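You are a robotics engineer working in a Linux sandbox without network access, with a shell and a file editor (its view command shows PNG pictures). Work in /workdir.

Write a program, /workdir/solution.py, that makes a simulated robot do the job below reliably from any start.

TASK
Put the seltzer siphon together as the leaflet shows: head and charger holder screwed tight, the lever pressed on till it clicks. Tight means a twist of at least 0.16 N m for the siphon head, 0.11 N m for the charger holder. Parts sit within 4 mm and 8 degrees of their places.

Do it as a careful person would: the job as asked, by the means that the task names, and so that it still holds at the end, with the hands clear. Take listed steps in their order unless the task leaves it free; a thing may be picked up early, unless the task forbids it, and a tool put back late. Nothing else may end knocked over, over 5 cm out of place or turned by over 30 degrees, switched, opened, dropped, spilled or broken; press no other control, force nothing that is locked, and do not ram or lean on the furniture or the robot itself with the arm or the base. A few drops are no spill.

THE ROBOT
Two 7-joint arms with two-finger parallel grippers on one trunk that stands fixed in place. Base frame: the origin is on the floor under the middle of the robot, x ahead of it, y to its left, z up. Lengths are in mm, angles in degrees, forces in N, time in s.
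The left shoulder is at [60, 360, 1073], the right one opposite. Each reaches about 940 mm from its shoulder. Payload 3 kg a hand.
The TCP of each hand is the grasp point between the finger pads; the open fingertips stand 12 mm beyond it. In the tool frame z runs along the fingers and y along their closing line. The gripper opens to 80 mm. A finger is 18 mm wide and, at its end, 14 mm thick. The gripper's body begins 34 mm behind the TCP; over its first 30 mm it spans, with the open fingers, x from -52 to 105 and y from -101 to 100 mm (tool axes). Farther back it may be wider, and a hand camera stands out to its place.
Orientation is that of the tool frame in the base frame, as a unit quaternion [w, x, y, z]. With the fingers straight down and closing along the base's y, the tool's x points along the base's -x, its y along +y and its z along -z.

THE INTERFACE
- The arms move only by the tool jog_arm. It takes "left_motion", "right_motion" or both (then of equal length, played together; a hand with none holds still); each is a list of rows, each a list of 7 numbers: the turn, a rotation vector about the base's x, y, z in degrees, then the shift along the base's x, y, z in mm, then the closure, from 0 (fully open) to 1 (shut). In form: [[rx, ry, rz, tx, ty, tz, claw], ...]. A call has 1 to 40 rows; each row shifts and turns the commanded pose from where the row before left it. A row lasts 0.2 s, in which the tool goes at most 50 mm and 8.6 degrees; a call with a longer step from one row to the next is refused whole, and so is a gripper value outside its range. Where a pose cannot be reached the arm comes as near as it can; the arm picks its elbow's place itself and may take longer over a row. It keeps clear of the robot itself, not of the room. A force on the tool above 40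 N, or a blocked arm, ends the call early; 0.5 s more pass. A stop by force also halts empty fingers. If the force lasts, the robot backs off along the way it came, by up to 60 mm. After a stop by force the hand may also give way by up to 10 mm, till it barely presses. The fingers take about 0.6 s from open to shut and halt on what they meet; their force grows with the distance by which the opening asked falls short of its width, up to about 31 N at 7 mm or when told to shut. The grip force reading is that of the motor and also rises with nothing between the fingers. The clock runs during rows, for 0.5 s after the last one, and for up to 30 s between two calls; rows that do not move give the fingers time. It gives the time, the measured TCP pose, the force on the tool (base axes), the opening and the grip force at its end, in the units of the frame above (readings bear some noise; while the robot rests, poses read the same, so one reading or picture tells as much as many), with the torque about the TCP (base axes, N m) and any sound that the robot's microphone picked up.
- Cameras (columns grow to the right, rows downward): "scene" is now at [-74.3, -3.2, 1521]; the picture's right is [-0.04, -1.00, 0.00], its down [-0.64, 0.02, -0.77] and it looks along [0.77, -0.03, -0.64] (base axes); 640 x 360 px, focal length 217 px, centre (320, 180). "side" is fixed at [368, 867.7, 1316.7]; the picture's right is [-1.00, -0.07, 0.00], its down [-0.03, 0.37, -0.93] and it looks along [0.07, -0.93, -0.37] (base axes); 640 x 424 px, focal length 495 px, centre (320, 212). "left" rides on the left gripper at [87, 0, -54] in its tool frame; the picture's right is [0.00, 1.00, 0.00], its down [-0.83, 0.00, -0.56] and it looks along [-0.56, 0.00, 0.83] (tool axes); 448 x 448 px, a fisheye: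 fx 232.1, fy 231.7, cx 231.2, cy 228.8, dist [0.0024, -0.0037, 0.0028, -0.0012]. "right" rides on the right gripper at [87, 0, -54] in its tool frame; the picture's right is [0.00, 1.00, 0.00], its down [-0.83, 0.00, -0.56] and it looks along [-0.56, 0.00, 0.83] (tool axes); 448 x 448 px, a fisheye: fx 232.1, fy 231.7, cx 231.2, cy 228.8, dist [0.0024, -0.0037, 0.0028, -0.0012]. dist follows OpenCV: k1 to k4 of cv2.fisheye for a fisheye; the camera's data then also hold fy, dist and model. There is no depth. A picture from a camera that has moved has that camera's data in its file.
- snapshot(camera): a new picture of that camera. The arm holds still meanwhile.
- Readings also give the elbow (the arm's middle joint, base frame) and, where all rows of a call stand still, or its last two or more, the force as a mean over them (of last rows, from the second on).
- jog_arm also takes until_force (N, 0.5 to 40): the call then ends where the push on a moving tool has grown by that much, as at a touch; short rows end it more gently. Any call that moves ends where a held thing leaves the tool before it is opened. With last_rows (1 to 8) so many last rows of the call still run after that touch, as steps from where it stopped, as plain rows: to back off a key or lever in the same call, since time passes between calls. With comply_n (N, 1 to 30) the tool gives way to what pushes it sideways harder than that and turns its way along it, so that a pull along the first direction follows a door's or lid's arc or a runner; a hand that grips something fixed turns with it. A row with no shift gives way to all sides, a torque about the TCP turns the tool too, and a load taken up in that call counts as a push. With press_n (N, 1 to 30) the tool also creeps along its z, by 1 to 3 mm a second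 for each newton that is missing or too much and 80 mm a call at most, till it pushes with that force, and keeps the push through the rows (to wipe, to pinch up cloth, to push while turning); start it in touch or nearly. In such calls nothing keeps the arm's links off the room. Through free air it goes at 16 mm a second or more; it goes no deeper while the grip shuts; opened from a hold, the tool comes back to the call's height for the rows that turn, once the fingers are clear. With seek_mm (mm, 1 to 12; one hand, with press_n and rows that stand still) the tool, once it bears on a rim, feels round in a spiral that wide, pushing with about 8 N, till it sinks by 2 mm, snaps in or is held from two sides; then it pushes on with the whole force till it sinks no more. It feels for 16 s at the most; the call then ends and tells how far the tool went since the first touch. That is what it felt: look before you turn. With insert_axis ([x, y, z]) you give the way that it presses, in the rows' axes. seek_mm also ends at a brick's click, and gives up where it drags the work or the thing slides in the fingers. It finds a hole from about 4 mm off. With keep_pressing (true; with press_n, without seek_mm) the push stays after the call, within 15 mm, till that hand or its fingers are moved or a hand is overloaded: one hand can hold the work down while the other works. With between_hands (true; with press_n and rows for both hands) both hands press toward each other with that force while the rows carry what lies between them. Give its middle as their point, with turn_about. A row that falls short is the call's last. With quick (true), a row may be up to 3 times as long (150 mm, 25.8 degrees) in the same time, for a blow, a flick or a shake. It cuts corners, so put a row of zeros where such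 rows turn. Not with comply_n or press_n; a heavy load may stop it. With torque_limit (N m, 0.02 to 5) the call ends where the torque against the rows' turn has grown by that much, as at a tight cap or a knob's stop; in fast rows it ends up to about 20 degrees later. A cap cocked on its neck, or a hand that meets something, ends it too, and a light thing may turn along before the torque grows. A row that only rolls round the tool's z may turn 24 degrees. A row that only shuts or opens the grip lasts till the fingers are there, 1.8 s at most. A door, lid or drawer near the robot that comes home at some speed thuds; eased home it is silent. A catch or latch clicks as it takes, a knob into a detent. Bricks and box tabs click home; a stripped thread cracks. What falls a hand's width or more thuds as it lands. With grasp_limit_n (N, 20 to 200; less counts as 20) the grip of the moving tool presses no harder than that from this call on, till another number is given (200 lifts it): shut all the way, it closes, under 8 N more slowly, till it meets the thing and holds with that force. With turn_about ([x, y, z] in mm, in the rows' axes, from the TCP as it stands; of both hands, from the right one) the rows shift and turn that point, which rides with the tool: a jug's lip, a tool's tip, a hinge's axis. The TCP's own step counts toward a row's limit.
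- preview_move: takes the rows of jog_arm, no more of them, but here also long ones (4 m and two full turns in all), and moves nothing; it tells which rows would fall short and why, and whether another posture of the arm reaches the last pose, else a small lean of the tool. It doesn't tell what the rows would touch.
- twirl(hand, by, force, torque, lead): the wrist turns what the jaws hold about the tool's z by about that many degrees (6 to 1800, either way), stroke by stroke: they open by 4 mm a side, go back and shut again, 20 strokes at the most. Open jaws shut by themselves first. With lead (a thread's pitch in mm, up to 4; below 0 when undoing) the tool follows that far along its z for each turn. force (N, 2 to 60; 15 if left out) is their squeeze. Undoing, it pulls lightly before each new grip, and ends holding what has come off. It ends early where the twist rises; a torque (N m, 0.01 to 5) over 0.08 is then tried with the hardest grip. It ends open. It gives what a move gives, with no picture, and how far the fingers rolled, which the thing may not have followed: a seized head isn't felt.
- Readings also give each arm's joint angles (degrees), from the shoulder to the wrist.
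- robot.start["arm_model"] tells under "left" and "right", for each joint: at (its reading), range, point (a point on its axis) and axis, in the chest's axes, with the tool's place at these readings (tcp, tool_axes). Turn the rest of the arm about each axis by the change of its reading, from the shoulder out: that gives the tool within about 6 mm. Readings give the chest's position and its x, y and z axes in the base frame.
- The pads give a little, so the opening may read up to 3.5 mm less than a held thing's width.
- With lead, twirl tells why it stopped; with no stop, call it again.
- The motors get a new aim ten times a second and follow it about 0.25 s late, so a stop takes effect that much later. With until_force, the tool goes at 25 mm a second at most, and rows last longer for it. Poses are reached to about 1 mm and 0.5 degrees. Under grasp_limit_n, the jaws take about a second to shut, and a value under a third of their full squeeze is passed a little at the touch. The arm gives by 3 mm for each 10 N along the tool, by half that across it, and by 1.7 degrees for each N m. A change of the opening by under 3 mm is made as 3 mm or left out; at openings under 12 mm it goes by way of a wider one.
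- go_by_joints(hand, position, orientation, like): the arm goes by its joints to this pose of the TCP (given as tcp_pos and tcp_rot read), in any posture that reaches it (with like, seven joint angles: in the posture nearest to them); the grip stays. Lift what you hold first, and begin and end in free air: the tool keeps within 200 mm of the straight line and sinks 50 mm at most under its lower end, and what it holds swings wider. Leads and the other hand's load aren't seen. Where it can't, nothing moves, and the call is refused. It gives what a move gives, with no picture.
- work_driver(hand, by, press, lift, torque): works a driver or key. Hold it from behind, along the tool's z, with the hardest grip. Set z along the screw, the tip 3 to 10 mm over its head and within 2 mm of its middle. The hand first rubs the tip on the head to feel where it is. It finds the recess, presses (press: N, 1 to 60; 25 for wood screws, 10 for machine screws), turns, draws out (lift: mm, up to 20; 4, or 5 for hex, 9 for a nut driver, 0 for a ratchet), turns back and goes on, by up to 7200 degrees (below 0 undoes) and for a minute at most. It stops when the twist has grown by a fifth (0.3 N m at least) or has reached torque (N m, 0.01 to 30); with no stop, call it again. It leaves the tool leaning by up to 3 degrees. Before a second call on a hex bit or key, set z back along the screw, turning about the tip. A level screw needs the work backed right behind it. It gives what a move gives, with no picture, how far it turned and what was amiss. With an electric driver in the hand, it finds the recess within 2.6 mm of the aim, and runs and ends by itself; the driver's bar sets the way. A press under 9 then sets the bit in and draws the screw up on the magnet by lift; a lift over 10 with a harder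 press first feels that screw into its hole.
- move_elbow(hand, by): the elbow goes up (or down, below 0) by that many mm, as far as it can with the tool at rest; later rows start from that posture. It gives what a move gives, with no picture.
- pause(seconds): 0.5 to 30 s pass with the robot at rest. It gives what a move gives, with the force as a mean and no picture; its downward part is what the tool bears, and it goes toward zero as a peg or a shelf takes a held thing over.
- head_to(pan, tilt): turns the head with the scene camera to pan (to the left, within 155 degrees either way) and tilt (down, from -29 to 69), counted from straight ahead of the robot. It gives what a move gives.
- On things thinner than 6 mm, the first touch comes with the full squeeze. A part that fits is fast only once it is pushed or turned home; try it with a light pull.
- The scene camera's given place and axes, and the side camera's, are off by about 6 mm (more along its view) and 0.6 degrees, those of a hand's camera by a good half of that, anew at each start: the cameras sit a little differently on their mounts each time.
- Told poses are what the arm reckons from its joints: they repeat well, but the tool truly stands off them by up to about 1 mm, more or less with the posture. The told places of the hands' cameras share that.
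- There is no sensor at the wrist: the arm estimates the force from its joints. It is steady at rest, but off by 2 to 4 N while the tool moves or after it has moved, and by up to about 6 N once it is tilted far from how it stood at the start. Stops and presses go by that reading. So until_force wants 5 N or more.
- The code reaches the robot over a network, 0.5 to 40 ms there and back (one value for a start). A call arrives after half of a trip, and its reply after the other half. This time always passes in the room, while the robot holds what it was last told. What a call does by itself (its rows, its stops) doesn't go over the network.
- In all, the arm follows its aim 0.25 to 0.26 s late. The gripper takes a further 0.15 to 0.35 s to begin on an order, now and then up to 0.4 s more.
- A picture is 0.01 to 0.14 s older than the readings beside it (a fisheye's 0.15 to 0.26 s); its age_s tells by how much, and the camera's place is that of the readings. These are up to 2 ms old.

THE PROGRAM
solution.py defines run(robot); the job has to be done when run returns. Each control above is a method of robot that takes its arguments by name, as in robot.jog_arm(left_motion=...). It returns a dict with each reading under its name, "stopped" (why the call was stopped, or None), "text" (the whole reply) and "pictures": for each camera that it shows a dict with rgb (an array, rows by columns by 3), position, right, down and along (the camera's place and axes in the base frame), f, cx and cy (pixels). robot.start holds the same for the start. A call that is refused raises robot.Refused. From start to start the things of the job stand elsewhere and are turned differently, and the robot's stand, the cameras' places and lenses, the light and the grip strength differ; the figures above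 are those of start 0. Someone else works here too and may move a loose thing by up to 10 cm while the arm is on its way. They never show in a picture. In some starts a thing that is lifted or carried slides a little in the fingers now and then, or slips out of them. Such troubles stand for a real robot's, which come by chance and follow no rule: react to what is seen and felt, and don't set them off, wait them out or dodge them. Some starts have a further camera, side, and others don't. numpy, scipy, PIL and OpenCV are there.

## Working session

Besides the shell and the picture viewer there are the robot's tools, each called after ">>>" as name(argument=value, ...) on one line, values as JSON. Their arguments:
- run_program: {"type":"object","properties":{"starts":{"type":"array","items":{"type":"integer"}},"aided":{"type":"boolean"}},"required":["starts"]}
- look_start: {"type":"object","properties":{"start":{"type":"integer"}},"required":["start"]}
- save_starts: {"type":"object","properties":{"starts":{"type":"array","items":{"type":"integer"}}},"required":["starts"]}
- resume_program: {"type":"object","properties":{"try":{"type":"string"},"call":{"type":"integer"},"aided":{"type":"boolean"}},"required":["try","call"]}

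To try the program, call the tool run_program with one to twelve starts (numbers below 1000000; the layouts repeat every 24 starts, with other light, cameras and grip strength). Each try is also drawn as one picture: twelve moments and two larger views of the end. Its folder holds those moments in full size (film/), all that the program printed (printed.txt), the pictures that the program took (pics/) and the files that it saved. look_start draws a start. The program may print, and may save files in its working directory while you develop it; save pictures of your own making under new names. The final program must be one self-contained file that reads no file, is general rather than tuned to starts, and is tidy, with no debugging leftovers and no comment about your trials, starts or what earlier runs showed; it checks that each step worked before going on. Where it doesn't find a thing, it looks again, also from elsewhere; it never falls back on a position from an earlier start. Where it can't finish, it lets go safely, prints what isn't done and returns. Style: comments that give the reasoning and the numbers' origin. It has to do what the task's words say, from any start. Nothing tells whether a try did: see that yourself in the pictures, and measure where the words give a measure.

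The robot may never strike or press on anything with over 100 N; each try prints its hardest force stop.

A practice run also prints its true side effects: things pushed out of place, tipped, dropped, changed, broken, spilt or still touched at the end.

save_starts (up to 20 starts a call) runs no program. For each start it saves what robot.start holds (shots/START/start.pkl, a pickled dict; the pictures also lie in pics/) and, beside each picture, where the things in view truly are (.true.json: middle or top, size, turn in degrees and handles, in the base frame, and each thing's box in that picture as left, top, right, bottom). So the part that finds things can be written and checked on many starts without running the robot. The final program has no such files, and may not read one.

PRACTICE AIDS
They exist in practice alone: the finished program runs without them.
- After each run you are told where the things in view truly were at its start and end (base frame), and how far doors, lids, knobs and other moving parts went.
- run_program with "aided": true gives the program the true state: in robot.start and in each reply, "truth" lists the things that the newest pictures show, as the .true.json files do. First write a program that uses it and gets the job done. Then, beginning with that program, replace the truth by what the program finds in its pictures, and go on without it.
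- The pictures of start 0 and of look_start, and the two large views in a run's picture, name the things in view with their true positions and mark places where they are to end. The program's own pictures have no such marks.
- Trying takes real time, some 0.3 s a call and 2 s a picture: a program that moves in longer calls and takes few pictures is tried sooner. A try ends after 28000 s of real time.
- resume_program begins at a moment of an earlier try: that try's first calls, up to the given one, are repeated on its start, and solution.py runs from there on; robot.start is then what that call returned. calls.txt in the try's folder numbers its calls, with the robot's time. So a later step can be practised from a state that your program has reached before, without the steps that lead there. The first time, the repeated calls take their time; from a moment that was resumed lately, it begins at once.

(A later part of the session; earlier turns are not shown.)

```bash
cd /workdir; sed -n 420,660p src/g_job.py
```

```text
    def line_up(self, name, hand, within, aside=(0, 0)):
        """Looks and corrects till the part hangs straight over its seat."""
        body = self.things[name]
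        for looks in range(5):
            self.check_hold(hand)
            self.sight(hand, body)
            pose = self.pose(hand) @ body.pose
            goal = shift(*aside, self.height(name)) @ self.seat(name, pose)
            if self.slide(hand, goal @ inverse(body.pose), 5, 2):
                break
            if length(goal[:3, 3] - pose[:3, 3]) < within + 0.3 * looks:
                return
        raise Trouble(f"the {name} can't be lined up")

    def insert(self, name, hand):
        """Lines the part up and lowers it to its seat."""
        seat = SEATS[name]
        for stop in seat.stops:
            self.line_up(name, hand, 5)
            if self.rise(hand, stop - self.height(name), 4, until_force=8, rest=2):
                raise Trouble(f"the {name} met something above its seat")
        for aside in PECKS:
            self.line_up(name, hand, 1, aside)
            # The arm gives by 0.6 mm for each newton, so it aims that much lower.
            self.sink(hand, self.height(name) + 0.6 * seat.push + 3, seat.push)
            if self.height(name) < seat.let_go:
                return
            self.rise(hand, seat.stops[-1] - self.height(name), 8, rest=2)
        raise Trouble(f"the {name} doesn't go down to its seat")

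    def bring(self, name):
        """Takes the part to its seat and lets go of it. Returns the hand, which is above it."""
        hand, body = self.fetch(name), self.things[name]
        self.watch(OTHER[hand], self.seat(name)[:3, 3] + SEATS[name].stops[0] * UP)
        above, self.heard = self.pose(hand), ""
        try:
            self.insert(name, hand)
        finally:
            self.retreats[hand] = shift(z=(above - self.pose(hand))[2, 3])
        self.retreats[hand] = shift(z=45)
        self.let_go(hand)
        body.pose = shift(z=SEATS[name].rest) @ self.seat(name, body.pose)
        return hand

    def press_lever(self, hand):
        """Presses on the hub with shut fingertips, for a catch too stiff for the pads' hold."""
        lever = self.things["lever"]
        tools = all_round(tool_pose(carried(lever.pose, (0, 0, lever.shape.high[2] + 12 + 12))))
        self.closure[hand] = 1.0
        self.travel(hand, tools[length(turn_between(self.pose(hand), tools)).argmin()],
                    [lever, *self.siphon], rest=2)
        self.retreats[hand] = shift(z=35)
        self.sink(hand, 12 + 0.6 * 34 + 3, 34)
        self.draw_back(hand)
        self.grip(hand, 80)

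    def sits(self, name, pictures, height=0.0):
        """Whether the pictures show the part on its seat, at this height."""
        body, others, point = self.things[name], self.standing(), GRIPS[name][0].point
        search(pictures, lambda _: [body], Play([body], [2, 2, 4, 0, 0, 0]), others)
        fit(pictures, [body], [Play([body], [2, 2, 2, 1, 1, 3], shift(*carried(body.pose, point)))],
            others, (3, 2))
        due = shift(z=height) @ self.seat(name, body.pose)
        off = carried(body.pose, point) - carried(due, point)
        if (agreement(pictures, body, others) < STILL_THERE or length(off) > 3.6
                or length(turn_between(due, body.pose)) > 7):
            return False
        # A fit holds a part more exactly than a picture tells. Only the seal lies loose.
        body.pose = shift(*off[:2]) @ due if name == "seal" else due
        return True

    def view(self, name):
        """Pictures of the part's seat from two sides."""
        for hand in HANDS:
            self.watch(hand, carried(self.seat(name), GRIPS[name][0].point))
        return self.sight("left")

    def put(self, name):
        body, rest = self.things[name], SEATS[name].rest
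        there = not body.hand and length((body.pose - self.seat(name))[:3, 3]) < rest + 6
        if not (there and self.sits(name, self.view(name), rest)):
            self.park_both()
            hand = self.bring(name)
            if name == "lever" and not self.clicked:
                self.press_lever(hand)
            if not self.sits(name, self.sight(hand), rest):
                raise Trouble(f"the {name} doesn't sit in its place")
        if name == "lever" and not self.clicked:
            raise Trouble("the lever didn't click")
        self.built.append(name)
        for hidden in {"head": ("sleeve", "seal", "tube"), "holder": ("charger",)}.get(name, ()):
            del self.things[hidden]

    @property
    def clicked(self):
        return "snap" in self.heard or "click" in self.heard

    def screw(self, name):
        """One hand holds the bottle and the other turns the part, stroke by stroke."""
        bottle = self.things["bottle"]
        if self.hold_for(name, bottle.pose).cost == np.inf:
            self.make_room("bottle", staying=np.inf)
        hold = self.hold_for(name, bottle.pose)
        if hold.cost == np.inf:
            raise Trouble("the bottle can't be held where it stands")
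        self.close_on("bottle", hold.hand, HOLD, hold.grasp)
        if not any(self.stroke(name, OTHER[hold.hand]) for _ in range(7)):
            raise Trouble(f"the {name} doesn't get tight")
        self.park(OTHER[hold.hand])
        self.let_go(hold.hand)

    def twist(self, hand):
        """The twist between the two hands, counted against clockwise turning."""
        return (self.now[hand + "_moment"][2] - self.now[OTHER[hand] + "_moment"][2]) / 2

    def roll(self, name, hand, by, step, **options):
        """Turns the gripped part clockwise, by step a row. Returns why it stopped."""
        before, body = self.pose(hand), self.things[name]
        stopped = self.slide(hand, before @ turn(z=by), swing=step, **options)
        done = -turn_between(before, self.pose(hand))[2]
        self.turned[name] += done
        lead = min(done / THREAD * SEATS[name].rest, self.height(name))
        body.pose = body.pose @ turn(z=-done) @ shift(z=-lead)
        return stopped

    def stroke(self, name, hand):
        """Grips the part, turns it by 190 degrees at most and lets go. Tells whether it's tight."""
        grip, pose = SCREW_GRIPS[name], self.things[name].pose
        self.close_on(name, hand, grip, inverse(pose) @ stroke_poses(name, hand, pose)[0])
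        idle = borne = self.twist(hand)
        for _ in range(2):
            # The stop comes 0.25 s late, so the end of the thread is met slowly.
            step = 6 if self.turned[name] + 95 < THREAD - 45 else 2.4
            if self.roll(name, hand, 95, step, press_n=4, torque_limit=0.42):
                for _ in range(6):  # a stop takes the load off, and may be the reading's noise
                    self.roll(name, hand, 1.5, 1, rest=2)
                    borne = self.twist(hand)
                    if borne - idle > TIGHT + 0.1:
                        break
                break
        if borne == idle:
            self.rise(hand, 2)  # takes the push off, or the hand would drop as it opens
        self.grip(hand, grip.opening)
        # The reading's error depends on the posture, so the twist is what goes on letting go.
        tight = min(borne - idle, borne - self.twist(hand)) > TIGHT
        self.draw_back(hand)
        return tight

    def check(self, name):
        """Looks the siphon over from two sides: nothing may stand proud or askew."""
        pictures = self.view(name)
        for part in self.built[1:]:
            if part in self.things and not self.sits(part, pictures):
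                raise Trouble(f"the {part} doesn't sit in its place")

    def free_hands(self, name):
        """Draws both hands back, the upper one first. One that carries a part keeps it."""
        for hand in sorted(HANDS, key=lambda each: -self.pose(each)[2, 3]):
            load = [each for each in ("bottle", name) if self.things.get(each) in self.held(hand)]
            if self.has_hold(hand):
                self.draw_back(hand)
                if "bottle" in load:
                    self.put_aside("bottle")
            else:
                self.retreats[hand] = (shift(*approach(self.grips[hand], self.pose(hand)))
                                       if load and self.retreats[hand] is None
                                       else self.retreats[hand])
                self.let_go(hand)
                if "bottle" in load:
                    self.rest_on_bench("bottle")
                elif load:
                    del self.things[name]
        self.park_both()

    def recover(self, name):
        """Gets the hands clear and looks at the bench anew."""
        self.free_hands(name)
        missing = self.survey([name] if self.calibrated else LANDMARKS + LOOSE)
        if "bottle" in missing:
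            raise Trouble("the bottle is nowhere to be seen")
        if name in missing:
            # From above, a part that has fallen into its seat is hard to tell.
            self.things[name] = Body(SHAPES[name], shift(z=SEATS[name].rest) @ self.seat(name))
            if not self.sits(name, self.view(name), SEATS[name].rest):
                del self.things[name]
                raise Trouble(f"the {name} is nowhere to be seen")
        if self.stand is not None and length(self.things["bottle"].middle - self.stand) > 15:
            self.make_room("bottle")

    def attempt(self, step, name):
        """Tries a step up to five times, with a new look after each trouble."""
        for tries in range(5):
            try:
                if tries or name not in self.things:
                    self.recover(name)
                self.park_both()
                step(self, name)
                return True
            except (Trouble, self.robot.Refused) as trouble:
                print(f"{name}: {trouble}")
        return False

    def leave(self, name):
        """Lays down what a hand still has and takes both hands away."""
        try:
            self.free_hands(name)
            if name in self.things and self.things[name].hand:
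                self.put_aside(name)
                self.park_both()
        except (Trouble, self.robot.Refused) as trouble:
            print(f"The hands aren't clear: {trouble}")


STEPS = {
    "stand the body in the clear": (Job.make_room, "bottle"),
    "put the sleeve in": (Job.put, "sleeve"),
    "lay the seal on": (Job.put, "seal"),
    "push the riser tube in": (Job.put, "tube"),
    "set the head on": (Job.put, "head"),
    "screw the head tight": (Job.screw, "head"),
    "press the lever on": (Job.put, "lever"),
    "put the charger in": (Job.put, "charger"),
    "set the holder on": (Job.put, "holder"),
    "screw the holder tight": (Job.screw, "holder"),
    "see that all sits in its place": (Job.check, "lever"),
}


def run(robot):
    job, to_do = Job(robot), list(STEPS)
    while to_do and job.attempt(*STEPS[to_do[0]]):
        to_do.pop(0)
    job.leave(STEPS[to_do[0]][1] if to_do else "bottle")
    print("Not done: " + "; ".join(to_do) if to_do else "The siphon is put together.")
```

```bash
cd /workdir; cat src/b_shapes.py src/c_vision.py
```

```text
# ---------------------------------------------------------------------------- shapes

GREY, BLACK, WHITE, BLUE, RED, BRASS, WOOD = range(7)


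class Solid:
    """A polygon (counterclockwise) spun round z or, if a width is given, drawn out along y.

    It carries samples of its edges with the normals of the two faces that meet there. Seen
    from a camera, a sample is on the outline if only one of the two faces the camera.
    """
    FACETS = 48  # the outline of a round piece is then right to 0.2 % of its radius
    CELL = 0.25

    def __init__(self, stuff, polygon, pose=np.eye(4), width=None):
        self.stuff, self.pose, self.width = stuff, pose, width
        self.undo = inverse(pose)
        corners = np.array(polygon, float)
        self.low = corners.min(0) - 1
        cells = np.round((corners - self.low) / self.CELL).astype(np.int32)
        if width is None:
            cells[corners[:, 0] == 0, 0] = 0
        section = np.zeros(cells.max(0)[::-1] + 5, np.uint8)
        # Shrunk by half a millimetre, so that a ray that grazes the solid passes.
        self.section = cv2.erode(cv2.fillPoly(section, [cells], 1), np.ones((5, 5))) > 0
        sides = np.roll(corners, -1, 0) - corners
        normals = unit(sides[:, ::-1] * [1, -1])
        rows = []
        for corner, side, after, before in zip(corners, sides, normals, np.roll(normals, 1, 0)):
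            sharp = before @ side < 0 and before @ after < 0.8
            in_bore = width is None and min(before[0], after[0]) < -0.1
            along = corner + self.spread(length(side))[:, None] * side
            sampler = self.spun if width is None else self.drawn
            rows += sampler(corner, along, unit(side), before, after, (sharp, in_bore, 0))
        rows = np.vstack([np.hstack(np.broadcast_arrays(*row)) for row in rows]).reshape(-1, 5, 3)
        self.marks = rows[:, 4, :2] > 0
        self.samples = rows[:, :4] @ pose[:3, :3].T  # point, tangent and the two normals
        self.samples[:, 0] += pose[:3, 3]

    @staticmethod
    def spread(span):
        count = math.ceil(span / 2.5)
        return (np.arange(count) + 0.5) / count

    def spun(self, corner, along, tangent, before, after, marks):
        def ring(pair, count, phase=0.0):
            angle = (np.arange(count) + phase) * 2 * np.pi / count
            return np.c_[pair[0] * np.cos(angle), pair[0] * np.sin(angle), np.full(count, pair[1])]

        n = self.FACETS
        rows = [(ring(point, n), ring(tangent, n), ring(after, n, -0.5), ring(after, n, 0.5), 0)
                for point in along if point[0] > 0]
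        if corner[0] > 0:
            n = 4 * math.ceil(corner[0] * 0.8)
            rows.append((ring(corner, n), ring((1, 0), n, n / 4), ring(before, n), ring(after, n),
                         marks))
        return rows

    def drawn(self, corner, along, tangent, before, after, marks):
        def lifted(pairs, y=0.0):
            return np.insert(np.atleast_2d(pairs), 1, 0.0, axis=1) + np.outer(y, (0, 1, 0))

        across = (self.spread(self.width) - 0.5) * self.width
        rows = [(lifted(corner, across), (0, 1, 0), lifted(before), lifted(after), marks)]
        rows += [(lifted(point, across[1::2]), (0, 1, 0), lifted(after), lifted(after), 0)
                 for point in along[1::2]]
        return rows + [(lifted(along, end * self.width / 2), lifted(tangent), lifted(after),
                        (0, end, 0), 1) for end in (-1, 1)]

    def holds(self, points):
        x, y, z = carried(self.undo, points).T
        flat = np.c_[np.hypot(x, y) if self.width is None else x, z]
        cell = np.clip(((flat - self.low) / self.CELL + 0.5).astype(int), 0,
                       np.array(self.section.shape[::-1]) - 1)
        inside = self.section[cell[:, 1], cell[:, 0]]
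        return inside if self.width is None else inside & (abs(y) < self.width / 2 - 0.5)


class Shape:
    def __init__(self, *solids, trusted=None):
        self.solids = solids
        samples = np.concatenate([solid.samples for solid in solids])
        self.low, self.high = samples[:, 0].min(0), samples[:, 0].max(0)
        self.middle = (self.low + self.high) / 2
        mixed = np.random.default_rng(0).permutation(len(samples))  # any first few are then fair
        if trusted:
            mixed = mixed[trusted(samples[mixed, 0])]
        self.samples, self.points = samples[mixed], samples[mixed, 0]
        self.sharp, self.in_bore = np.concatenate([solid.marks for solid in solids])[mixed].T
        self.stuff = np.concatenate([[solid.stuff] * len(solid.marks) for solid in solids])[mixed]

    def hides(self, points, eye):
        """Which of the points have this shape between them and the eye (all in its frame)."""
        rays = unit(eye - points) + 1e-9
        # Only the stretch of a ray inside the bounding box is walked, in steps of 1.2 mm.
        cuts = np.sort([(self.low - points) / rays, (self.high - points) / rays], axis=0)
        enter = np.maximum(cuts[0].max(1), 0)
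        leave = np.minimum(cuts[1].min(1), length(eye - points))
        steps = np.arange(0.6, length(self.high - self.low), 1.2)
        ray, step = np.nonzero(steps < (leave - enter)[:, None])
        probes = points[ray] + rays[ray] * (enter[ray] + steps[step])[:, None]
        hidden = np.zeros(len(points), bool)
        for solid in self.solids if len(ray) else ():
            hidden[ray[solid.holds(probes)]] = True
        return hidden


def rod(radius, low, high, bore=0.0):
    return [(bore, low), (radius, low), (radius, high), (bore, high)]


# The sizes are measured on the parts. Each has its origin on its axis, at the end that
# points down in the finished siphon. The head has its spout along x and its socket along y;
# the lever's bar points along -x, so on the siphon both are turned alike, as in the leaflet.
SOCKET = 39.6
SHAPES = {
    "bottle": Shape(
        Solid(BLUE, [(0, 0), (31, 0), (31, 122.5), (29.7, 131.5), (27.2, 140), (17, 156), (0, 156)]),
        Solid(GREY, rod(17, 156, 177.6, 14.3))),
    "sleeve": Shape(
        Solid(GREY, [(8.4, 0), (12.75, 0), (12.75, 55), (16.5, 55), (16.5, 59), (8.4, 59)])),
    "seal": Shape(Solid(RED, rod(16, 0, 5, 5.5))),
    "tube": Shape(
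        Solid(GREY, [(0, 0), (4, 0), (4, 159.5), (13.6, 159.5), (13.6, 162), (5.9, 162),
                     (5.9, 177.6), (0, 177.6)])),
    "head": Shape(
        Solid(BLACK, rod(24, 1.3, 15, 18)),
        Solid(GREY, [(0, 15), (23.8, 15), (23, 37), (20.5, 45.8), (14, 53.6), (0, 53.6)]),
        Solid(BRASS, rod(3.4, 53.6, 63.5)),
        Solid(BRASS, [(0, 17.3), (11.9, 17.3), (11.9, 49.2), (10, 49.2), (10, 22), (0, 22)],
              shift(y=SOCKET)),
        Solid(GREY, rod(4.1, 20, 47), shift(z=37) @ turn(y=90)),
        Solid(GREY, rod(4.3, 0, 23.5), shift(46, 0, 37) @ turn(y=146))),
    "lever": Shape(
        Solid(BLACK, [(0, 0), (9.2, 0), (9.2, 14), (7.4, 17), (0, 17)]),
        Solid(BLACK, [(-51.8, 0), (-7, 0), (-7, 9.8), (-51.8, 9.8)], width=12)),
    "charger": Shape(
        Solid(BRASS, [(0, 0), (4.25, 0), (4.25, 8), (8.8, 17.5), (8.8, 57), (7, 61.5), (4, 64.2),
                      (0, 65)])),
    "holder": Shape(
        Solid(BLACK, [(13.4, 0), (15.6, 0), (15.6, 49), (11, 57), (0, 57), (0, 52), (13.4, 47)])),
    "rack": Shape(Solid(WOOD, [(-85, 0), (85, 0), (85, 40), (-85, 40)], width=50)),
    "peg": Shape(Solid(WOOD, [(0, 0), (20, 0), (20, 6), (9, 6), (9, 20), (4, 20), (4, 27), (0, 27)])),
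}
# A finger, with x outward from the face of its pad and z as in the tool frame. Only the
# outer part of the black pad has edges that show against any background.
FINGER = Shape(
    Solid(BLACK, [(0, -4.8), (9, -4.8), (9, 10), (0, 10)], width=18.4),
    Solid(GREY, [(9.2, 10), (9.2, -8), (17, -21), (17, -40), (25, -40), (25, -21), (14, -4),
                 (14, 10)], width=18),
    trusted=lambda points: abs(points[:, 0] - 6) < 3.1)
# The gripper's body, as far as it can get into a camera's way.
PALM = Shape(Solid(WHITE, [(-22, -105), (22, -105), (22, -33), (-22, -33)], width=204))


class Body:
    """A thing with a pose: in the base frame or, while a hand has it, in that tool's frame."""

    def __init__(self, shape, pose, hand=None):
        self.shape, self.pose, self.hand = shape, pose, hand

    @property
    def middle(self):
        return carried(self.pose, self.shape.middle)

    def covers(self, point):
        """Whether the point lies over or under the body, or within 8 mm of that."""
        return length(carried(self.pose, self.shape.points)[:, :2] - point[:2]).min() < 8


# ---------------------------------------------------------------------------- pictures

# Brightness, red against green and yellow against blue, from R, G and B.
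TONES = np.array([[0.3, 0.59, 0.11], [1, -1, 0], [0.5, 0.5, -1]], np.float32)
# The way in which each stuff differs from what is usually around it, in those tones.
CONTRAST = np.array([[0, 0, 0], [-1, 0, 0], [1, 0, 0], [-0.2, -0.3, -0.9], [0, 1, 0.2],
                     [0, 0.3, 1], [0.2, 0.3, 1]], np.float32)


def ramp(value, low, high):
    return np.clip((value - low) / (high - low), 0, 1)


def likeness(tones, stuff):
    """How much colours (with the bench at brightness 1 and neutral) look like a stuff, 0 to 1."""
    light = tones[..., 0]
    red, yellow = tones[..., 1] / (light + 0.15), tones[..., 2] / (light + 0.15)
    plain = ramp(np.hypot(red, yellow), 0.4, 0.22)
    if stuff == BLUE:
        return ramp(-yellow, 0.25, 0.5)
    if stuff == RED:
        return ramp(red - 0.6 * np.maximum(yellow, 0), 0.15, 0.35)
    if stuff in (BRASS, WOOD):
        return ramp(yellow, 0.15, 0.35) * ramp(red - yellow, 0.1, -0.05)
    if stuff == BLACK:
        return ramp(light, 0.9, 0.65) * plain
    return ramp(light, 0.8, 1.15) * plain if stuff == WHITE else plain


def read_at(image, pixels, outside=0.0):
    flat = pixels.reshape(-1, 2).astype(np.float32)
    padded = np.resize(flat, (len(flat) // 1024 + 1, 1024, 2))  # remap takes no long rows
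    values = cv2.remap(image, padded, None, cv2.INTER_LINEAR, borderValue=outside)
    return values.reshape(-1, *image.shape[2:])[:len(flat)].reshape(
        pixels.shape[:-1] + image.shape[2:])


def camera_pose(data):
    pose = shift(*data["position"])
    pose[:3, :3] = Rotation.from_matrix(
        np.c_[data["right"], data["down"], data["along"]]).as_matrix()
    return pose


class Picture:
    """A hand camera's picture, with the poses that both tools had when it was taken."""

    def __init__(self, data, hand, mount, tools, openings, grey):
        self.data, self.hand, self.mount, self.tools = data, hand, mount, tools
        self.fingers = {name: [Body(FINGER, turn(z=way) @ shift(x=openings[name] / 2), name)
                               for way in (90, -90)] for name in HANDS}
        self.grippers = [body for name in HANDS
                         for body in self.fingers[name] + [Body(PALM, np.eye(4), name)]]
        rgb = np.asarray(data["rgb"], np.float32)
        # The bench is grey and fills most of its plane: it gives exposure and white balance.
        # Seen more flatly than 20 degrees it mirrors the room; then the last grey has to do.
        bench = np.mgrid[560:920:12, -600:500:12, TABLE:TABLE + 1].reshape(3, -1).T
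        bench = bench[unit(self.camera[:3, 3] - bench)[:, 2] > 0.34]
        bench = bench[self.shows(bench, self.grippers)]
        self.grey = np.median(read_at(rgb, self.project(bench)), 0) if len(bench) > 200 else grey
        self.tones = rgb / np.maximum(self.grey, 8, dtype=np.float32) @ TONES.T
        self.slopes = {}

    @property
    def camera(self):
        return self.tools[self.hand].pose @ self.mount.pose

    def pose_of(self, body):
        return body.pose if body.hand is None else self.tools[body.hand].pose @ body.pose

    def project(self, points):
        data, local = self.data, carried(inverse(self.camera), points)
        off = np.hypot(local[..., 0], local[..., 1]) + 1e-9
        angle = np.arctan2(off, local[..., 2])
        bent = angle * np.polyval([*data["dist"][::-1], 1], np.minimum(angle, 1.3) ** 2)
        return (local[..., :2] * (bent / off)[..., None] * (data["f"], data["fy"])
                + (data["cx"], data["cy"]))

    def shows(self, points, bodies=()):
        """Which points lie inside the picture and are not hidden by one of the bodies."""
        pixels = self.project(points)
        rows, columns = self.data["rgb"].shape[:2]
        seen = ((pixels > 4) & (pixels < (columns - 5, rows - 5))).all(1)
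        # The fisheye's image circle ends 1.1 rad off its axis.
        seen &= length(pixels - (self.data["cx"], self.data["cy"])) < 1.06 * self.data["f"]
        for body in bodies:
            undo = inverse(self.pose_of(body))
            seen[seen] = ~body.shape.hides(carried(undo, points[seen]),
                                           carried(undo, self.camera[:3, 3]))
        return seen

    def clear(self, bodies=()):
        """An image that is 1 where the camera looks past the grippers and these bodies."""
        image = np.zeros(self.tones.shape[:2], np.float32)
        cv2.circle(image, (round(self.data["cx"]), round(self.data["cy"])),
                   round(1.06 * self.data["f"]), 1, -1)
        for body in [*self.grippers, *bodies]:
            for solid in body.shape.solids:
                points = carried(self.pose_of(body), solid.samples[::7, 0])
                pixels = self.project(points)[unit(points - self.camera[:3, 3])
                                              @ self.camera[:3, 2] > 0.1]
                if len(pixels):
                    cv2.fillConvexPoly(image, cv2.convexHull(pixels.astype(np.int32)), 0)
        return cv2.erode(image, np.ones((7, 7)))

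    def slope(self, blur):
        if blur not in self.slopes:
            soft = cv2.GaussianBlur(self.tones, (0, 0), blur)
            gain = 1.25 * math.hypot(blur, 1.0)  # so that a step gives about its own height
            self.slopes[blur] = [cv2.Sobel(soft, -1, 1 - way, way, ksize=1) * gain for way in (0, 1)]
        return self.slopes[blur]


class Outline:
    """The edges of a body that a picture should show."""

    def __init__(self, picture, body, others=(), most=400):
        self.picture, self.body = picture, body
        shape, pose = body.shape, picture.pose_of(body)
        sight = unit(carried(inverse(pose), picture.camera[:3, 3]) - shape.points)
        facing = np.einsum("nkj,nj->nk", shape.samples[:, 2:], sight)
        border = (facing[:, 0] * facing[:, 1] < 0) & ~shape.in_bore
        self.blockers = [*picture.grippers, body, *(other for other in others if other is not body)]
        self.face = np.flatnonzero((facing.min(1) > 0.45) & ~shape.sharp)
        chosen = np.flatnonzero(border | (shape.sharp & (facing.max(1) > 0)))[:most]
        chosen = chosen[picture.shows(carried(pose, shape.points[chosen]), self.blockers)]
        self.points = carried(pose, shape.points[chosen])
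        self.pixels = picture.project(self.points)
        # flow[n, j] is how far sample n moves in the picture for 1 mm along base axis j.
        self.flow = (picture.project(self.points[:, None] + 0.1 * np.eye(3))
                     - self.pixels[:, None]) * 10
        tangent, one, two = np.einsum("nkj,njp->knp", shape.samples[chosen, 1:] @ pose[:3, :3].T,
                                      self.flow)
        self.normal = unit(tangent[:, ::-1] * (1, -1))
        self.normal *= np.where((self.normal * (one + two)).sum(1) < 0, -1, 1)[:, None]
        self.border, self.stuff = border[chosen], shape.stuff[chosen]
        # Samples closer together than 2 px share their evidence; creases are less sure.
        self.weight = np.minimum(length(tangent) * 1.2, 1) * np.where(self.border, 1, 0.6)
        # An edge may be off by a pixel or, from close by, by most of a millimetre.
        away = length(self.points - picture.camera[:3, 3])
        self.doubt = np.maximum(0.8 * picture.data["f"] / away, 1)

    def strength(self, pixels, blur):
        """How well the picture shows each sample's edge at pixels[..., n, :]."""
        across = sum(read_at(slope, pixels) * self.normal[:, way, None].astype(np.float32)
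                     for way, slope in enumerate(self.picture.slope(blur)))
        any_step = length(across * np.float32([1, 0.7, 0.7]))
        right_step = np.maximum(-(across * CONTRAST[self.stuff]).sum(-1), 0)
        return np.where(self.border & (self.stuff != GREY),
                        np.minimum(any_step, 2 * right_step + 0.15 * any_step), any_step)

    def edges(self, reach):
        """The offsets (outward, in doubts) and clearness (0 to 1) of the edges near each sample."""
        offsets = np.arange(-reach - 0.5, reach + 0.6, 0.5)
        profile = self.strength(self.pixels + np.outer(offsets, self.doubt)[..., None] * self.normal, 0.7)
        before, peak, after = profile[:-2], profile[1:-1], profile[2:]
        is_peak = (peak > before) & (peak >= after)
        nudge = 0.25 * (after - before) / np.maximum(2 * peak - before - after, 1e-6)
        clearness = is_peak * peak ** 2 / (peak ** 2 + 0.1 ** 2 + (0.35 * peak.max(0)) ** 2)
        return offsets[1:-1, None] + nudge * is_peak, clearness

    def colours(self):
        """The likeness of the body's visible faces to their stuffs, and those stuffs."""
        face = self.face[:150]
        points = carried(self.picture.pose_of(self.body), self.body.shape.points[face])
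        seen = self.picture.shows(points, self.blockers)
        tones = read_at(self.picture.tones, self.picture.project(points[seen]))
        stuff = self.body.shape.stuff[face][seen]
        return np.choose(stuff, [likeness(tones, each) for each in range(7)]), stuff


class Play:
    """A way in which bodies may be off together: spreads along and about a pivot's axes."""

    def __init__(self, bodies, spread, pivot=None):
        self.bodies, self.spread = bodies, np.array(spread, float)
        self.pivot = Body(None, shift(*bodies[0].pose[:3, 3]) if pivot is None else pivot,
                          bodies[0].hand)
        self.first = [body.pose for body in bodies]

    def set(self, amounts):
        step = amounts * self.spread
        move = self.pivot.pose @ shift(*step[:3]) @ turn(*step[3:]) @ inverse(self.pivot.pose)
        for body, first in zip(self.bodies, self.first):
            body.pose = move @ first

    def flow(self, outline):
        """How far each sample moves in its picture for one spread of each of the six ways."""
        picture, body = outline.picture, outline.body
        sign = (int(body in self.bodies or picture.tools.get(body.hand) in self.bodies)
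                - int(picture.mount in self.bodies or picture.tools[picture.hand] in self.bodies))
        pivot = picture.pose_of(self.pivot)
        axes, arms = pivot[:3, :3].T, outline.points - pivot[:3, 3]
        moves = np.concatenate([np.broadcast_to(axes, (len(arms), 3, 3)),
                                np.radians(np.cross(axes, arms[:, None]))], 1)
        return sign * moves @ outline.flow * self.spread[:, None]


def fit(pictures, bodies, plays, others=(), reaches=(6, 3, 2)):
    """Moves things within their plays till the bodies' outlines lie on the pictures' edges.

    Each sample is drawn to the clear edges within reach (px), ever more to the nearest one.
    """
    amounts = np.zeros(6 * len(plays))
    for reach in reaches:
        outlines = [Outline(picture, body, [*bodies, *others])
                    for picture in pictures for body in bodies]
        outlines += [Outline(picture, finger) for picture in pictures
                     for finger in picture.fingers[picture.hand]
                     if any(picture.mount in play.bodies for play in plays)]
        outlines = [outline for outline in outlines if len(outline.points)]
        if not outlines:
            return
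        rates = np.vstack([np.hstack([np.einsum("nkp,np->nk", play.flow(outline), outline.normal)
                                      for play in plays]) / outline.doubt[:, None]
                           for outline in outlines])
        offsets, clearness = np.concatenate([outline.edges(reach) for outline in outlines], -1)
        weight = np.concatenate([outline.weight for outline in outlines])
        step = np.zeros_like(amounts)
        for width in np.geomspace(reach / 2, max(reach / 5, 0.6), 12):
            share = clearness * np.exp(-0.5 * ((offsets - rates @ step) / width) ** 2)
            total = share.sum(0) + 1e-9
            pull = rates.T * (weight * total / (total + 0.25))
            step = np.linalg.solve(pull @ rates + np.eye(len(step)),
                                   pull @ ((share * offsets).sum(0) / total) - amounts)
        amounts += step
        for play, own in zip(plays, amounts.reshape(-1, 6)):
            play.set(own)


def agreement(pictures, body, others=()):
    """How well the pictures bear out the body's outline and its colours, from 0 to 1.

    The outline has to show on all sides: one long edge of something else is not enough.
    """
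    found, due, likes, stuffs = np.zeros(6), np.zeros(6), [], []
    for picture in pictures:
        outline = Outline(picture, body, others)
        if len(outline.points):
            offsets, clearness = outline.edges(2)
            hit = (ramp(clearness, 0.15, 0.7) * ramp(abs(offsets), 1.8, 0.6)).max(0)
            weight = outline.weight * np.where(outline.border, 1, 0.2)
            outward = np.einsum("njp,np->jn", outline.flow, outline.normal)
            sector = np.floor(np.arctan2(outward[1], outward[0]) * 3 / np.pi).astype(int) % 6
            found += np.bincount(sector, weight * hit, 6)
            due += np.bincount(sector, weight, 6)
        like, stuff = outline.colours()
        likes, stuffs = np.r_[likes, like], np.r_[stuffs, stuff]
    if due.sum() < 8:
        return 0.0
    edges = np.average(np.sqrt(found / (due + 1e-9)), weights=np.sqrt(due)) ** 2
    shares = [likes[stuffs == each].mean() for each in set(stuffs) if (stuffs == each).sum() > 5]
    return edges * ramp(min(shares, default=0.0), 0.05, 0.5)


# Agreements: parts get 0.5 to 0.95, shadows and other things up to about 0.4, bare bench 0.2.
STILL_THERE, FOUND, SURE = 0.33, 0.42, 0.78

# Evenly strewn points in a six-sided box (steps of square roots of primes never line up).
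STREWN = (np.arange(4000)[:, None] * np.sqrt([2, 3, 5, 7, 11, 13]) + 0.5) % 1 * 2 - 1


def search(pictures, bodies, play, others=(), count=400):
    """Sets the play to the best of many tries within its spreads, and returns its score.

    This gets within reach of fit(). bodies(picture) lists what is looked for in a picture.
    """
    tries = STREWN[:count]
    scores, due = np.zeros(count), 5.0
    for picture in pictures:
        for body in bodies(picture):
            outline = Outline(picture, body, others, most=90)
            if len(outline.points):
                pixels = outline.pixels + np.tensordot(tries, play.flow(outline), (1, 1))
                strength = outline.strength(pixels, 1.5)
                weight = outline.weight * np.where(outline.border, 1, 0.5)
                scores += strength / (strength + 0.25) @ weight
                due += weight.sum()
    play.set(tries[scores.argmax()])
    return scores.max() / due
```

```bash
cd /workdir; cat src/d_find.py src/f_bench.py
```

```text
# ---------------------------------------------------------------------------- finding things

STEP = 4.0
BENCH_X, BENCH_Y = np.arange(450, 1040, STEP), np.arange(-760, 560, STEP)


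def bench_plane(height):
    return np.stack(np.broadcast_arrays(BENCH_X[:, None], BENCH_Y, height), -1)


def resting(name, *turns):
    """The poses in which a part, turned in these ways, rests on the bench at the origin."""
    return [shift(z=TABLE - carried(way, SHAPES[name].points)[:, 2].min()) @ way for way in turns]


# What gives each thing away: its stuff, and the middle and radius of the patch made of it.
SIGNS = {"bottle": (BLUE, (0, 0, 80), 31), "rack": (WOOD, (0, 0, 30), 40),
         "seal": (RED, (0, 0, 3), 15), "head": (BRASS, (0, SOCKET, 36), 11),
         "holder": (BLACK, (0, 0, 28), 18), "charger": (BRASS, (0, 0, 42), 9),
         "lever": (BLACK, (-18, 0, 6), 12), "sleeve": (WHITE, (0, 0, 40), 14),
         "tube": (GREY, (0, 0, 162), 12)}
UPRIGHT, LYING = np.eye(4), turn(y=90)
SEAL_ON_PEG = shift(z=20)
IN_RACK = {"tube": [shift(z=6)], "sleeve": [shift(-55, 0, 20), shift(55, 0, 20)]}
RESTS = {name: resting(name, UPRIGHT) for name in SIGNS}
RESTS["holder"] = resting("holder", LYING, UPRIGHT)
RESTS["seal"] = [shift(z=TABLE) @ SEAL_ON_PEG]


def laid_on_plane(pictures, images, height):
    """The pictures' images on a level plane: NaN where it is out of sight or seen too flatly."""
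    plane = bench_plane(height)
    return np.array([np.where(unit(picture.camera[:3, 3] - plane)[..., 2] > 0.42,
                              read_at(image, picture.project(plane), np.nan), np.nan)
                     for picture, image in zip(pictures, images)])


def patches(picture, stuff, others):
    """An image of where the stuff may be: NaN where known things are in the way."""
    like = likeness(picture.tones, stuff)
    if stuff in (BLACK, WHITE):
        # These count where they stand out from what is around, which shadows don't.
        light = cv2.GaussianBlur(picture.tones[..., 0], (0, 0), 1) + 0.02
        around = cv2.morphologyEx(light, cv2.MORPH_CLOSE if stuff == BLACK else cv2.MORPH_OPEN,
                                  cv2.getStructuringElement(cv2.MORPH_ELLIPSE, (35, 35)))
        like = like * ramp(abs(np.log(light / around)), 0.2, 0.45)
    return np.where(picture.clear(others) > 0, like, np.nan).astype(np.float32)


def suspects(pictures, images, height, radius):
    """Points at this height where the images agree on a patch of about this radius, best first."""
    layers = laid_on_plane(pictures, images, height)
    like = (np.nansum(layers, 0) / (np.isfinite(layers).sum(0) + 0.5)) ** 2
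    size = radius / STEP
    patch = ndimage.gaussian_filter(like, 0.6 * size) - ndimage.gaussian_filter(like, 2 * size)
    peaks = (patch == ndimage.maximum_filter(patch, int(2 * size) + 3)) & (patch > 0.03)
    for cell in map(tuple, np.argwhere(peaks)[np.argsort(-patch[peaks])]):
        blobs = ndimage.label(patch > 0.5 * patch[cell])[0]
        if np.ptp(np.argwhere(blobs == blobs[cell]), axis=0).max() < 7 * size:  # not a long rim
            yield bench_plane(height)[cell]


def best_views(pictures, body, others, count):
    """The pictures that show the body largest and least hidden."""
    def merit(picture):
        points = carried(picture.pose_of(body), body.shape.points[:30])
        seen = picture.shows(points, [*picture.grippers, *others]).mean()
        return seen ** 2 / length(points[0] - picture.camera[:3, 3])

    merits = [merit(picture) for picture in pictures]
    return [pictures[n] for n in np.argsort(merits)[::-1][:count] if merits[n] > 0.3 * max(merits)]


def is_round(name, pose):
    """Whether turning the part about the vertical changes nothing."""
    return name not in ("head", "lever", "rack") and abs(pose[2, 2]) > 0.95


def guesses(name, pictures, others, rests):
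    """Rough poses for a part: each suspect patch with the turn that suits the edges best."""
    stuff, sign, radius = SIGNS[name]
    images = [patches(picture, stuff, others) for picture in pictures]
    places = [[point for point in suspects(pictures, images, carried(rest, sign)[2], radius)
               if not any(other.covers(point) for other in others)] for rest in rests]
    for rank, (rest, points) in itertools.product(range(6), zip(rests, places)):
        for point in points[rank:rank + 1]:
            pivot, tries = shift(*point), []
            centred = shift(*-carried(rest, sign)) @ rest
            views = best_views(pictures, Body(SHAPES[name], pivot @ centred), others, 2)
            slack = 0.3 * np.ptp(carried(rest, SHAPES[name].points)[:, 0]) + 3
            for yaw in [0] if is_round(name, rest) else range(0, 360, 20):
                body = Body(SHAPES[name], pivot @ turn(z=yaw) @ centred)
                play = Play([body], [slack, 8, 0, 0, 0, 11], pivot @ turn(z=yaw))
                tries.append((search(views, lambda _, body=body: [body], play, count=int(30 * slack)),
                              body.pose))
            # The ends of a long part look much alike, so the runners-up get their chance.
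            yield [pose for _, pose in sorted(tries, key=lambda each: -each[0])[:4]]


def settled(name, pose, pictures, others, slack=3.0):
    """The part fitted to the pictures near a pose, and how well they bear it out (0 to 1)."""
    body = Body(SHAPES[name], pose)
    views = best_views(pictures, body, others, 4)
    spread = np.array([1, 1, 0, 0, 0, 0 if is_round(name, pose) else 1.5])
    search(views, lambda _: [body], Play([body], slack * spread, shift(*body.middle)), others)
    # In a flat view, the arm's small error in height would pass for a large one in distance.
    spread[2] = 0.3
    fit(views, [body], [Play([body], 2 * spread, shift(*body.middle))], others, (3, 2))
    score = agreement(views, body, others)
    body.pose[2, 3] = pose[2, 3]
    return body, score


def find(name, pictures, others, rests):
    """The part, if the pictures show it anywhere on the bench."""
    best, most = None, FOUND
    for poses in guesses(name, pictures, others, rests):
        for pose in poses:
            body, score = settled(name, pose, pictures, others)
            if score > most:
                best, most = body, score
        if most > SURE:
            break
    return best


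def front_edge(pictures):
    """The x at which the bench begins: the strongest line across its plane, near the robot."""
    layers = laid_on_plane(pictures, [picture.tones[..., 0] for picture in pictures], TABLE)
    steps = np.clip(layers[:, 2:] - layers[:, :-2], -0.2, 0.2)[:, BENCH_X[1:-1] < 680]
    lines = np.nansum(steps, (0, 2)) / (np.isfinite(steps).sum((0, 2)) + 200)
    return BENCH_X[1 + abs(lines).argmax()]


def strangers(pictures, known, edge):
    """Points that fill whatever else stands on the bench, and some of the air around it.

    A point is taken where nearly all pictures show an edge or a colour, as bare bench doesn't.
    """
    images = []
    for picture in pictures:
        busy = length(np.concatenate(picture.slope(0.7), -1)) > 0.16
        busy |= likeness(cv2.GaussianBlur(picture.tones, (0, 0), 1), GREY) < 0.7
        busy = cv2.dilate(busy.astype(np.float32), np.ones((3, 3)))
        images.append(np.where(picture.clear(known) > 0, busy, np.float32(np.nan)))
    heights, taken = TABLE + np.arange(4, 100, 6), []
    for height in heights:
        layers = laid_on_plane(pictures, images, height)
        taken.append(np.nansum(layers, 0) > np.maximum(0.9 * np.isfinite(layers).sum(0), 1.5))
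    lumps = ndimage.label(np.array(taken) & (BENCH_X[:, None] > edge + 30), np.ones((3, 3, 3)))[0]
    real = (lumps > 0) & (np.bincount(lumps.ravel()) > 40)[lumps]  # smaller lumps are chance
    points = np.array([bench_plane(height) for height in heights])[real]
    return np.unique(np.round(points / 8), axis=0) * 8


# ---------------------------------------------------------------------------- knowing the bench

# Where each hand looks from (x, y) and the yaws of its pictures. Several yaws at one place
# tell how the camera sits on the hand.
STATIONS = {"left": [((690, 150), (75, 0, -100)), ((730, 0), (-160,))],
            "right": [((690, -330), (-75, 0, 100)), ((740, -170), (160,))]}
LOOKOUT = 1050.0  # the fingers then pass 45 mm over the finished siphon
LANDMARKS = ("bottle", "rack", "seal")  # plain to find even with a camera that is off
LOOSE = ("tube", "sleeve", "head", "holder", "charger", "lever")  # each masks the later ones


class Bench(Rig):
    """Finds the things and keeps track of them."""

    def __init__(self, robot):
        super().__init__(robot)
        self.built, self.edge, self.calibrated = ["bottle"], None, False

    @property
    def siphon(self):
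        return [self.things[name] for name in self.built if name in self.things]

    def tour(self, aside):
        """Pictures of the whole bench by the empty hands, a list for each station."""
        stations = []
        for hand in HANDS:
            if not self.held(hand):
                self.park(OTHER[hand])
                self.grip(hand, 80)
                for point, yaws in STATIONS[hand]:
                    stations.append([])
                    for yaw in yaws:
                        self.travel(hand, tool_pose((*np.add(point, aside), LOOKOUT), yaw), rest=2)
                        stations[-1] += self.look(hand)
                self.park(hand)
        return stations

    def survey(self, wanted):
        """Finds all things anew. While a wanted one is missing it looks again from elsewhere."""
        for aside in ((0, 0), (-80, -130), (-40, 130)):
            stations = self.tour(aside)
            pictures = sum(stations, [])
            if not self.calibrated:
                self.find_mounts(pictures)
            missing = [name for name in LANDMARKS if not self.spot(name, pictures)]
            self.adjust(stations, LANDMARKS)
            missing += [name for name in LOOSE if not self.spot(name, pictures)]
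            self.calibrated = True
            self.edge = front_edge(pictures)
            self.strangers = strangers(pictures, self.standing(), self.edge)
            if not set(missing) & {"bottle", *wanted}:
                break
        return missing

    def find_mounts(self, pictures):
        """A camera sits off its told place, most of all along its view. The fingers show how far."""
        for hand, mount in self.mounts.items():
            own = [picture for picture in pictures if picture.hand == hand]
            # The error of the tool's reading doesn't turn with the hand, so it averages out.
            mount.pose = self.told_mounts[hand] = np.mean(
                [inverse(each.tools[hand].pose) @ camera_pose(each.data) for each in own], 0)
            for picture in own:
                self.steady(picture)
            search(own, lambda picture: picture.fingers[picture.hand],
                   Play([mount], [10, 10, 14, 0, 0, 0], mount.pose), count=4000)
            fit(own, [], [Play([mount], [3, 3, 6, 0.1, 0.1, 0.1], mount.pose)])

    def adjust(self, stations, names):
        """Fits these things to all pictures at once, and at first the cameras' mounts too."""
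        bodies = [self.things[name] for name in names if self.things.get(name) in self.standing()
                  and name not in self.built[1:]]
        plays = [Play(self.siphon if body in self.siphon else [body], [3, 3, 0, 0, 0, 2])
                 for body in bodies]
        plays += [Play([picture.tools[picture.hand] for picture in station],
                       [0.5, 0.5, 0.5, 0.05, 0.05, 0.05]) for station in stations]
        if not self.calibrated:
            plays += [Play([mount], [3, 3, 3, 0.4, 0.4, 0.4]) for mount in self.mounts.values()]
        fit(sum(stations, []), bodies, plays, self.standing())

    def spot(self, name, pictures):
        """Finds a thing where it was, in the rack, or else anywhere. Tells whether it did."""
        old = self.things.get(name)
        if name in self.built[1:] or old is not None and old.hand:
            return True
        with_it = {"bottle": self.built, "rack": IN_RACK, "seal": ["peg"]}.get(name, ())
        others = self.standing(old, *map(self.things.get, with_it))
        poses = [] if old is None else [old.pose]
        if "rack" in self.things:
            poses += [self.things["rack"].pose @ place for place in IN_RACK.get(name, ())]
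        body, score = max((settled(name, pose, pictures, others) for pose in poses),
                          key=lambda each: each[1], default=(None, 0))
        if score < FOUND:
            body = find(name, pictures, others, RESTS[name])
        if name == "bottle" and old is not None:
            if body is not None:
                self.siphon_moved(body.pose[:3, 3] - old.pose[:3, 3], pictures)
        elif body is None:
            self.things.pop(name, None)
        else:
            self.things[name] = body
            if name == "seal" and abs(body.pose[2, 3] - TABLE - SEAL_ON_PEG[2, 3]) < 2:
                self.things["peg"] = Body(SHAPES["peg"], body.pose @ inverse(SEAL_ON_PEG))
        return body is not None

    def siphon_moved(self, by, pictures):
        """The bottle is round, so only a head on it can tell whether it has been turned too."""
        for body in self.siphon:
            body.pose = shift(*by) @ body.pose
        if "head" in self.built:
            head, others = self.things["head"], self.standing(self.things["head"])
            best = max((settled("head", head.pose @ turn(z=yaw), pictures, others, 6)
                        for yaw in range(0, 360, 15)), key=lambda each: each[1])[0]
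            yaw = turn_between(head.pose, best.pose)[2]
            Play(self.siphon, [0, 0, 0, 0, 0, 1]).set(yaw)

    def confirm(self, name, hand):
        """Fits a thing to a close picture by this hand, which makes up for that arm's own error."""
        old = self.things[name]
        group = self.siphon if name in self.built else [old]
        body, score = settled(name, old.pose, self.look(hand), self.standing(old))
        if score < STILL_THERE:
            raise Trouble(f"the {name} isn't where it was")
        change = body.pose @ inverse(old.pose)
        for each in group:
            each.pose = change @ each.pose

    def watch(self, hand, point):
        """Brings this hand's camera to see the point from the side, across the other's view.

        From 260 mm the two grippers can't meet, whichever way they are turned.
        """
        theirs = self.pose(OTHER[hand])
        across = heading(point - (theirs @ self.mounts[OTHER[hand]].pose)[:3, 3])
        gripper = placed_balls(shift(z=-40) @ theirs, hand_balls(0)[10:])  # it will come lower
        off_axis = point - self.things["bottle"].pose[:3, 3]
        tools, costs = [], []
        for yaw, away, up, tilt in itertools.product(
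                -SIDE[hand] * np.arange(-20, 150, 20), (260, 330), (50, 110, 170), (25, 45)):
            ahead = turn(z=yaw)[:3, 0]
            eye = point - away * ahead + up * UP
            tools.append(tool_pose(eye, yaw, tilt) @ shift(*-self.mounts[hand].pose[:3, 3]))
            hidden = (ramp(gaps(gripper, np.linspace(point, eye, 30)), 10, -10)
                      + ramp(off_axis @ ahead, 0.4 * SOCKET, SOCKET))
            # Edges show best against the bench; the room behind may be as dark as a part.
            behind = point + (point - eye) * (point[2] - TABLE) / up
            on_bench = self.edge + 30 < behind[0] < 1000 and abs(behind[1]) < 600
            costs.append(away / 50 + up / 300 + 3 * math.cos(math.radians(yaw - across)) ** 2
                         + 3 * hidden - 1.2 * on_bench)
        self.closure[hand] = 0.0
        self.travel(hand, tools[np.argmin(costs + self.rate(hand, tools, 80))], rest=2)

    def sight(self, hand, body=None):
        """Fits the siphon, and a part that the hand holds over it, to a picture by each hand.

        The result is true for the working arm: the watching one is taken to be the one that
        is off. Returns the pictures.
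        """
        pictures = self.look(hand, OTHER[hand])
        siphon, others = self.siphon, list(self.things.values())
        watcher = Play([pictures[1].tools[OTHER[hand]]], [1.5, 1.5, 1.5, 0.2, 0.2, 0.2])
        search(pictures, lambda _: siphon, Play(siphon, [4, 4, 0, 0, 0, 0]), others)
        fit(pictures, siphon, [Play(siphon, [3, 3, 0, 0, 0, 3]), watcher], others, (4, 2, 2))
        if agreement(pictures, self.things["bottle"], others) < FOUND:
            raise Trouble("the bottle isn't where it was")
        if body is not None and self.follow_slide(pictures, body) < STILL_THERE:
            raise Trouble("the part can't be made out in the fingers")
        return pictures

    def follow_slide(self, pictures, body):
        """Fits a part in the hand to the pictures, and returns their agreement.

        Between the pads a part can slide and swing, but not shift from one to the other.
        """
        others, best, most = self.standing(), body.pose, 0.0
        pivot = turn(y=math.degrees(math.atan2(body.pose[0, 2], body.pose[2, 2])))
        for slack, swing in ((0, 0), (1, 0), (1, 9), (1, -9), (1, 20), (1, -20)):
            trial = Body(body.shape, turn(y=swing) @ body.pose, body.hand)
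            search(pictures, lambda _, trial=trial: [trial],
                   Play([trial], slack * np.array([5, 0, 9, 0, 5, 0]), pivot), others, 1 + 1500 * slack)
            fit(pictures, [trial], [Play([trial], [2, 0.3, 2, 0.3, 1.5, 2], pivot)], others, (4, 2, 2))
            score = agreement(pictures, trial, others) - 0.05 * slack  # mostly it hasn't slid
            if score > most:
                best, most = trial.pose, score
            if slack and most > SURE:
                break
        body.pose = best
        return most
```

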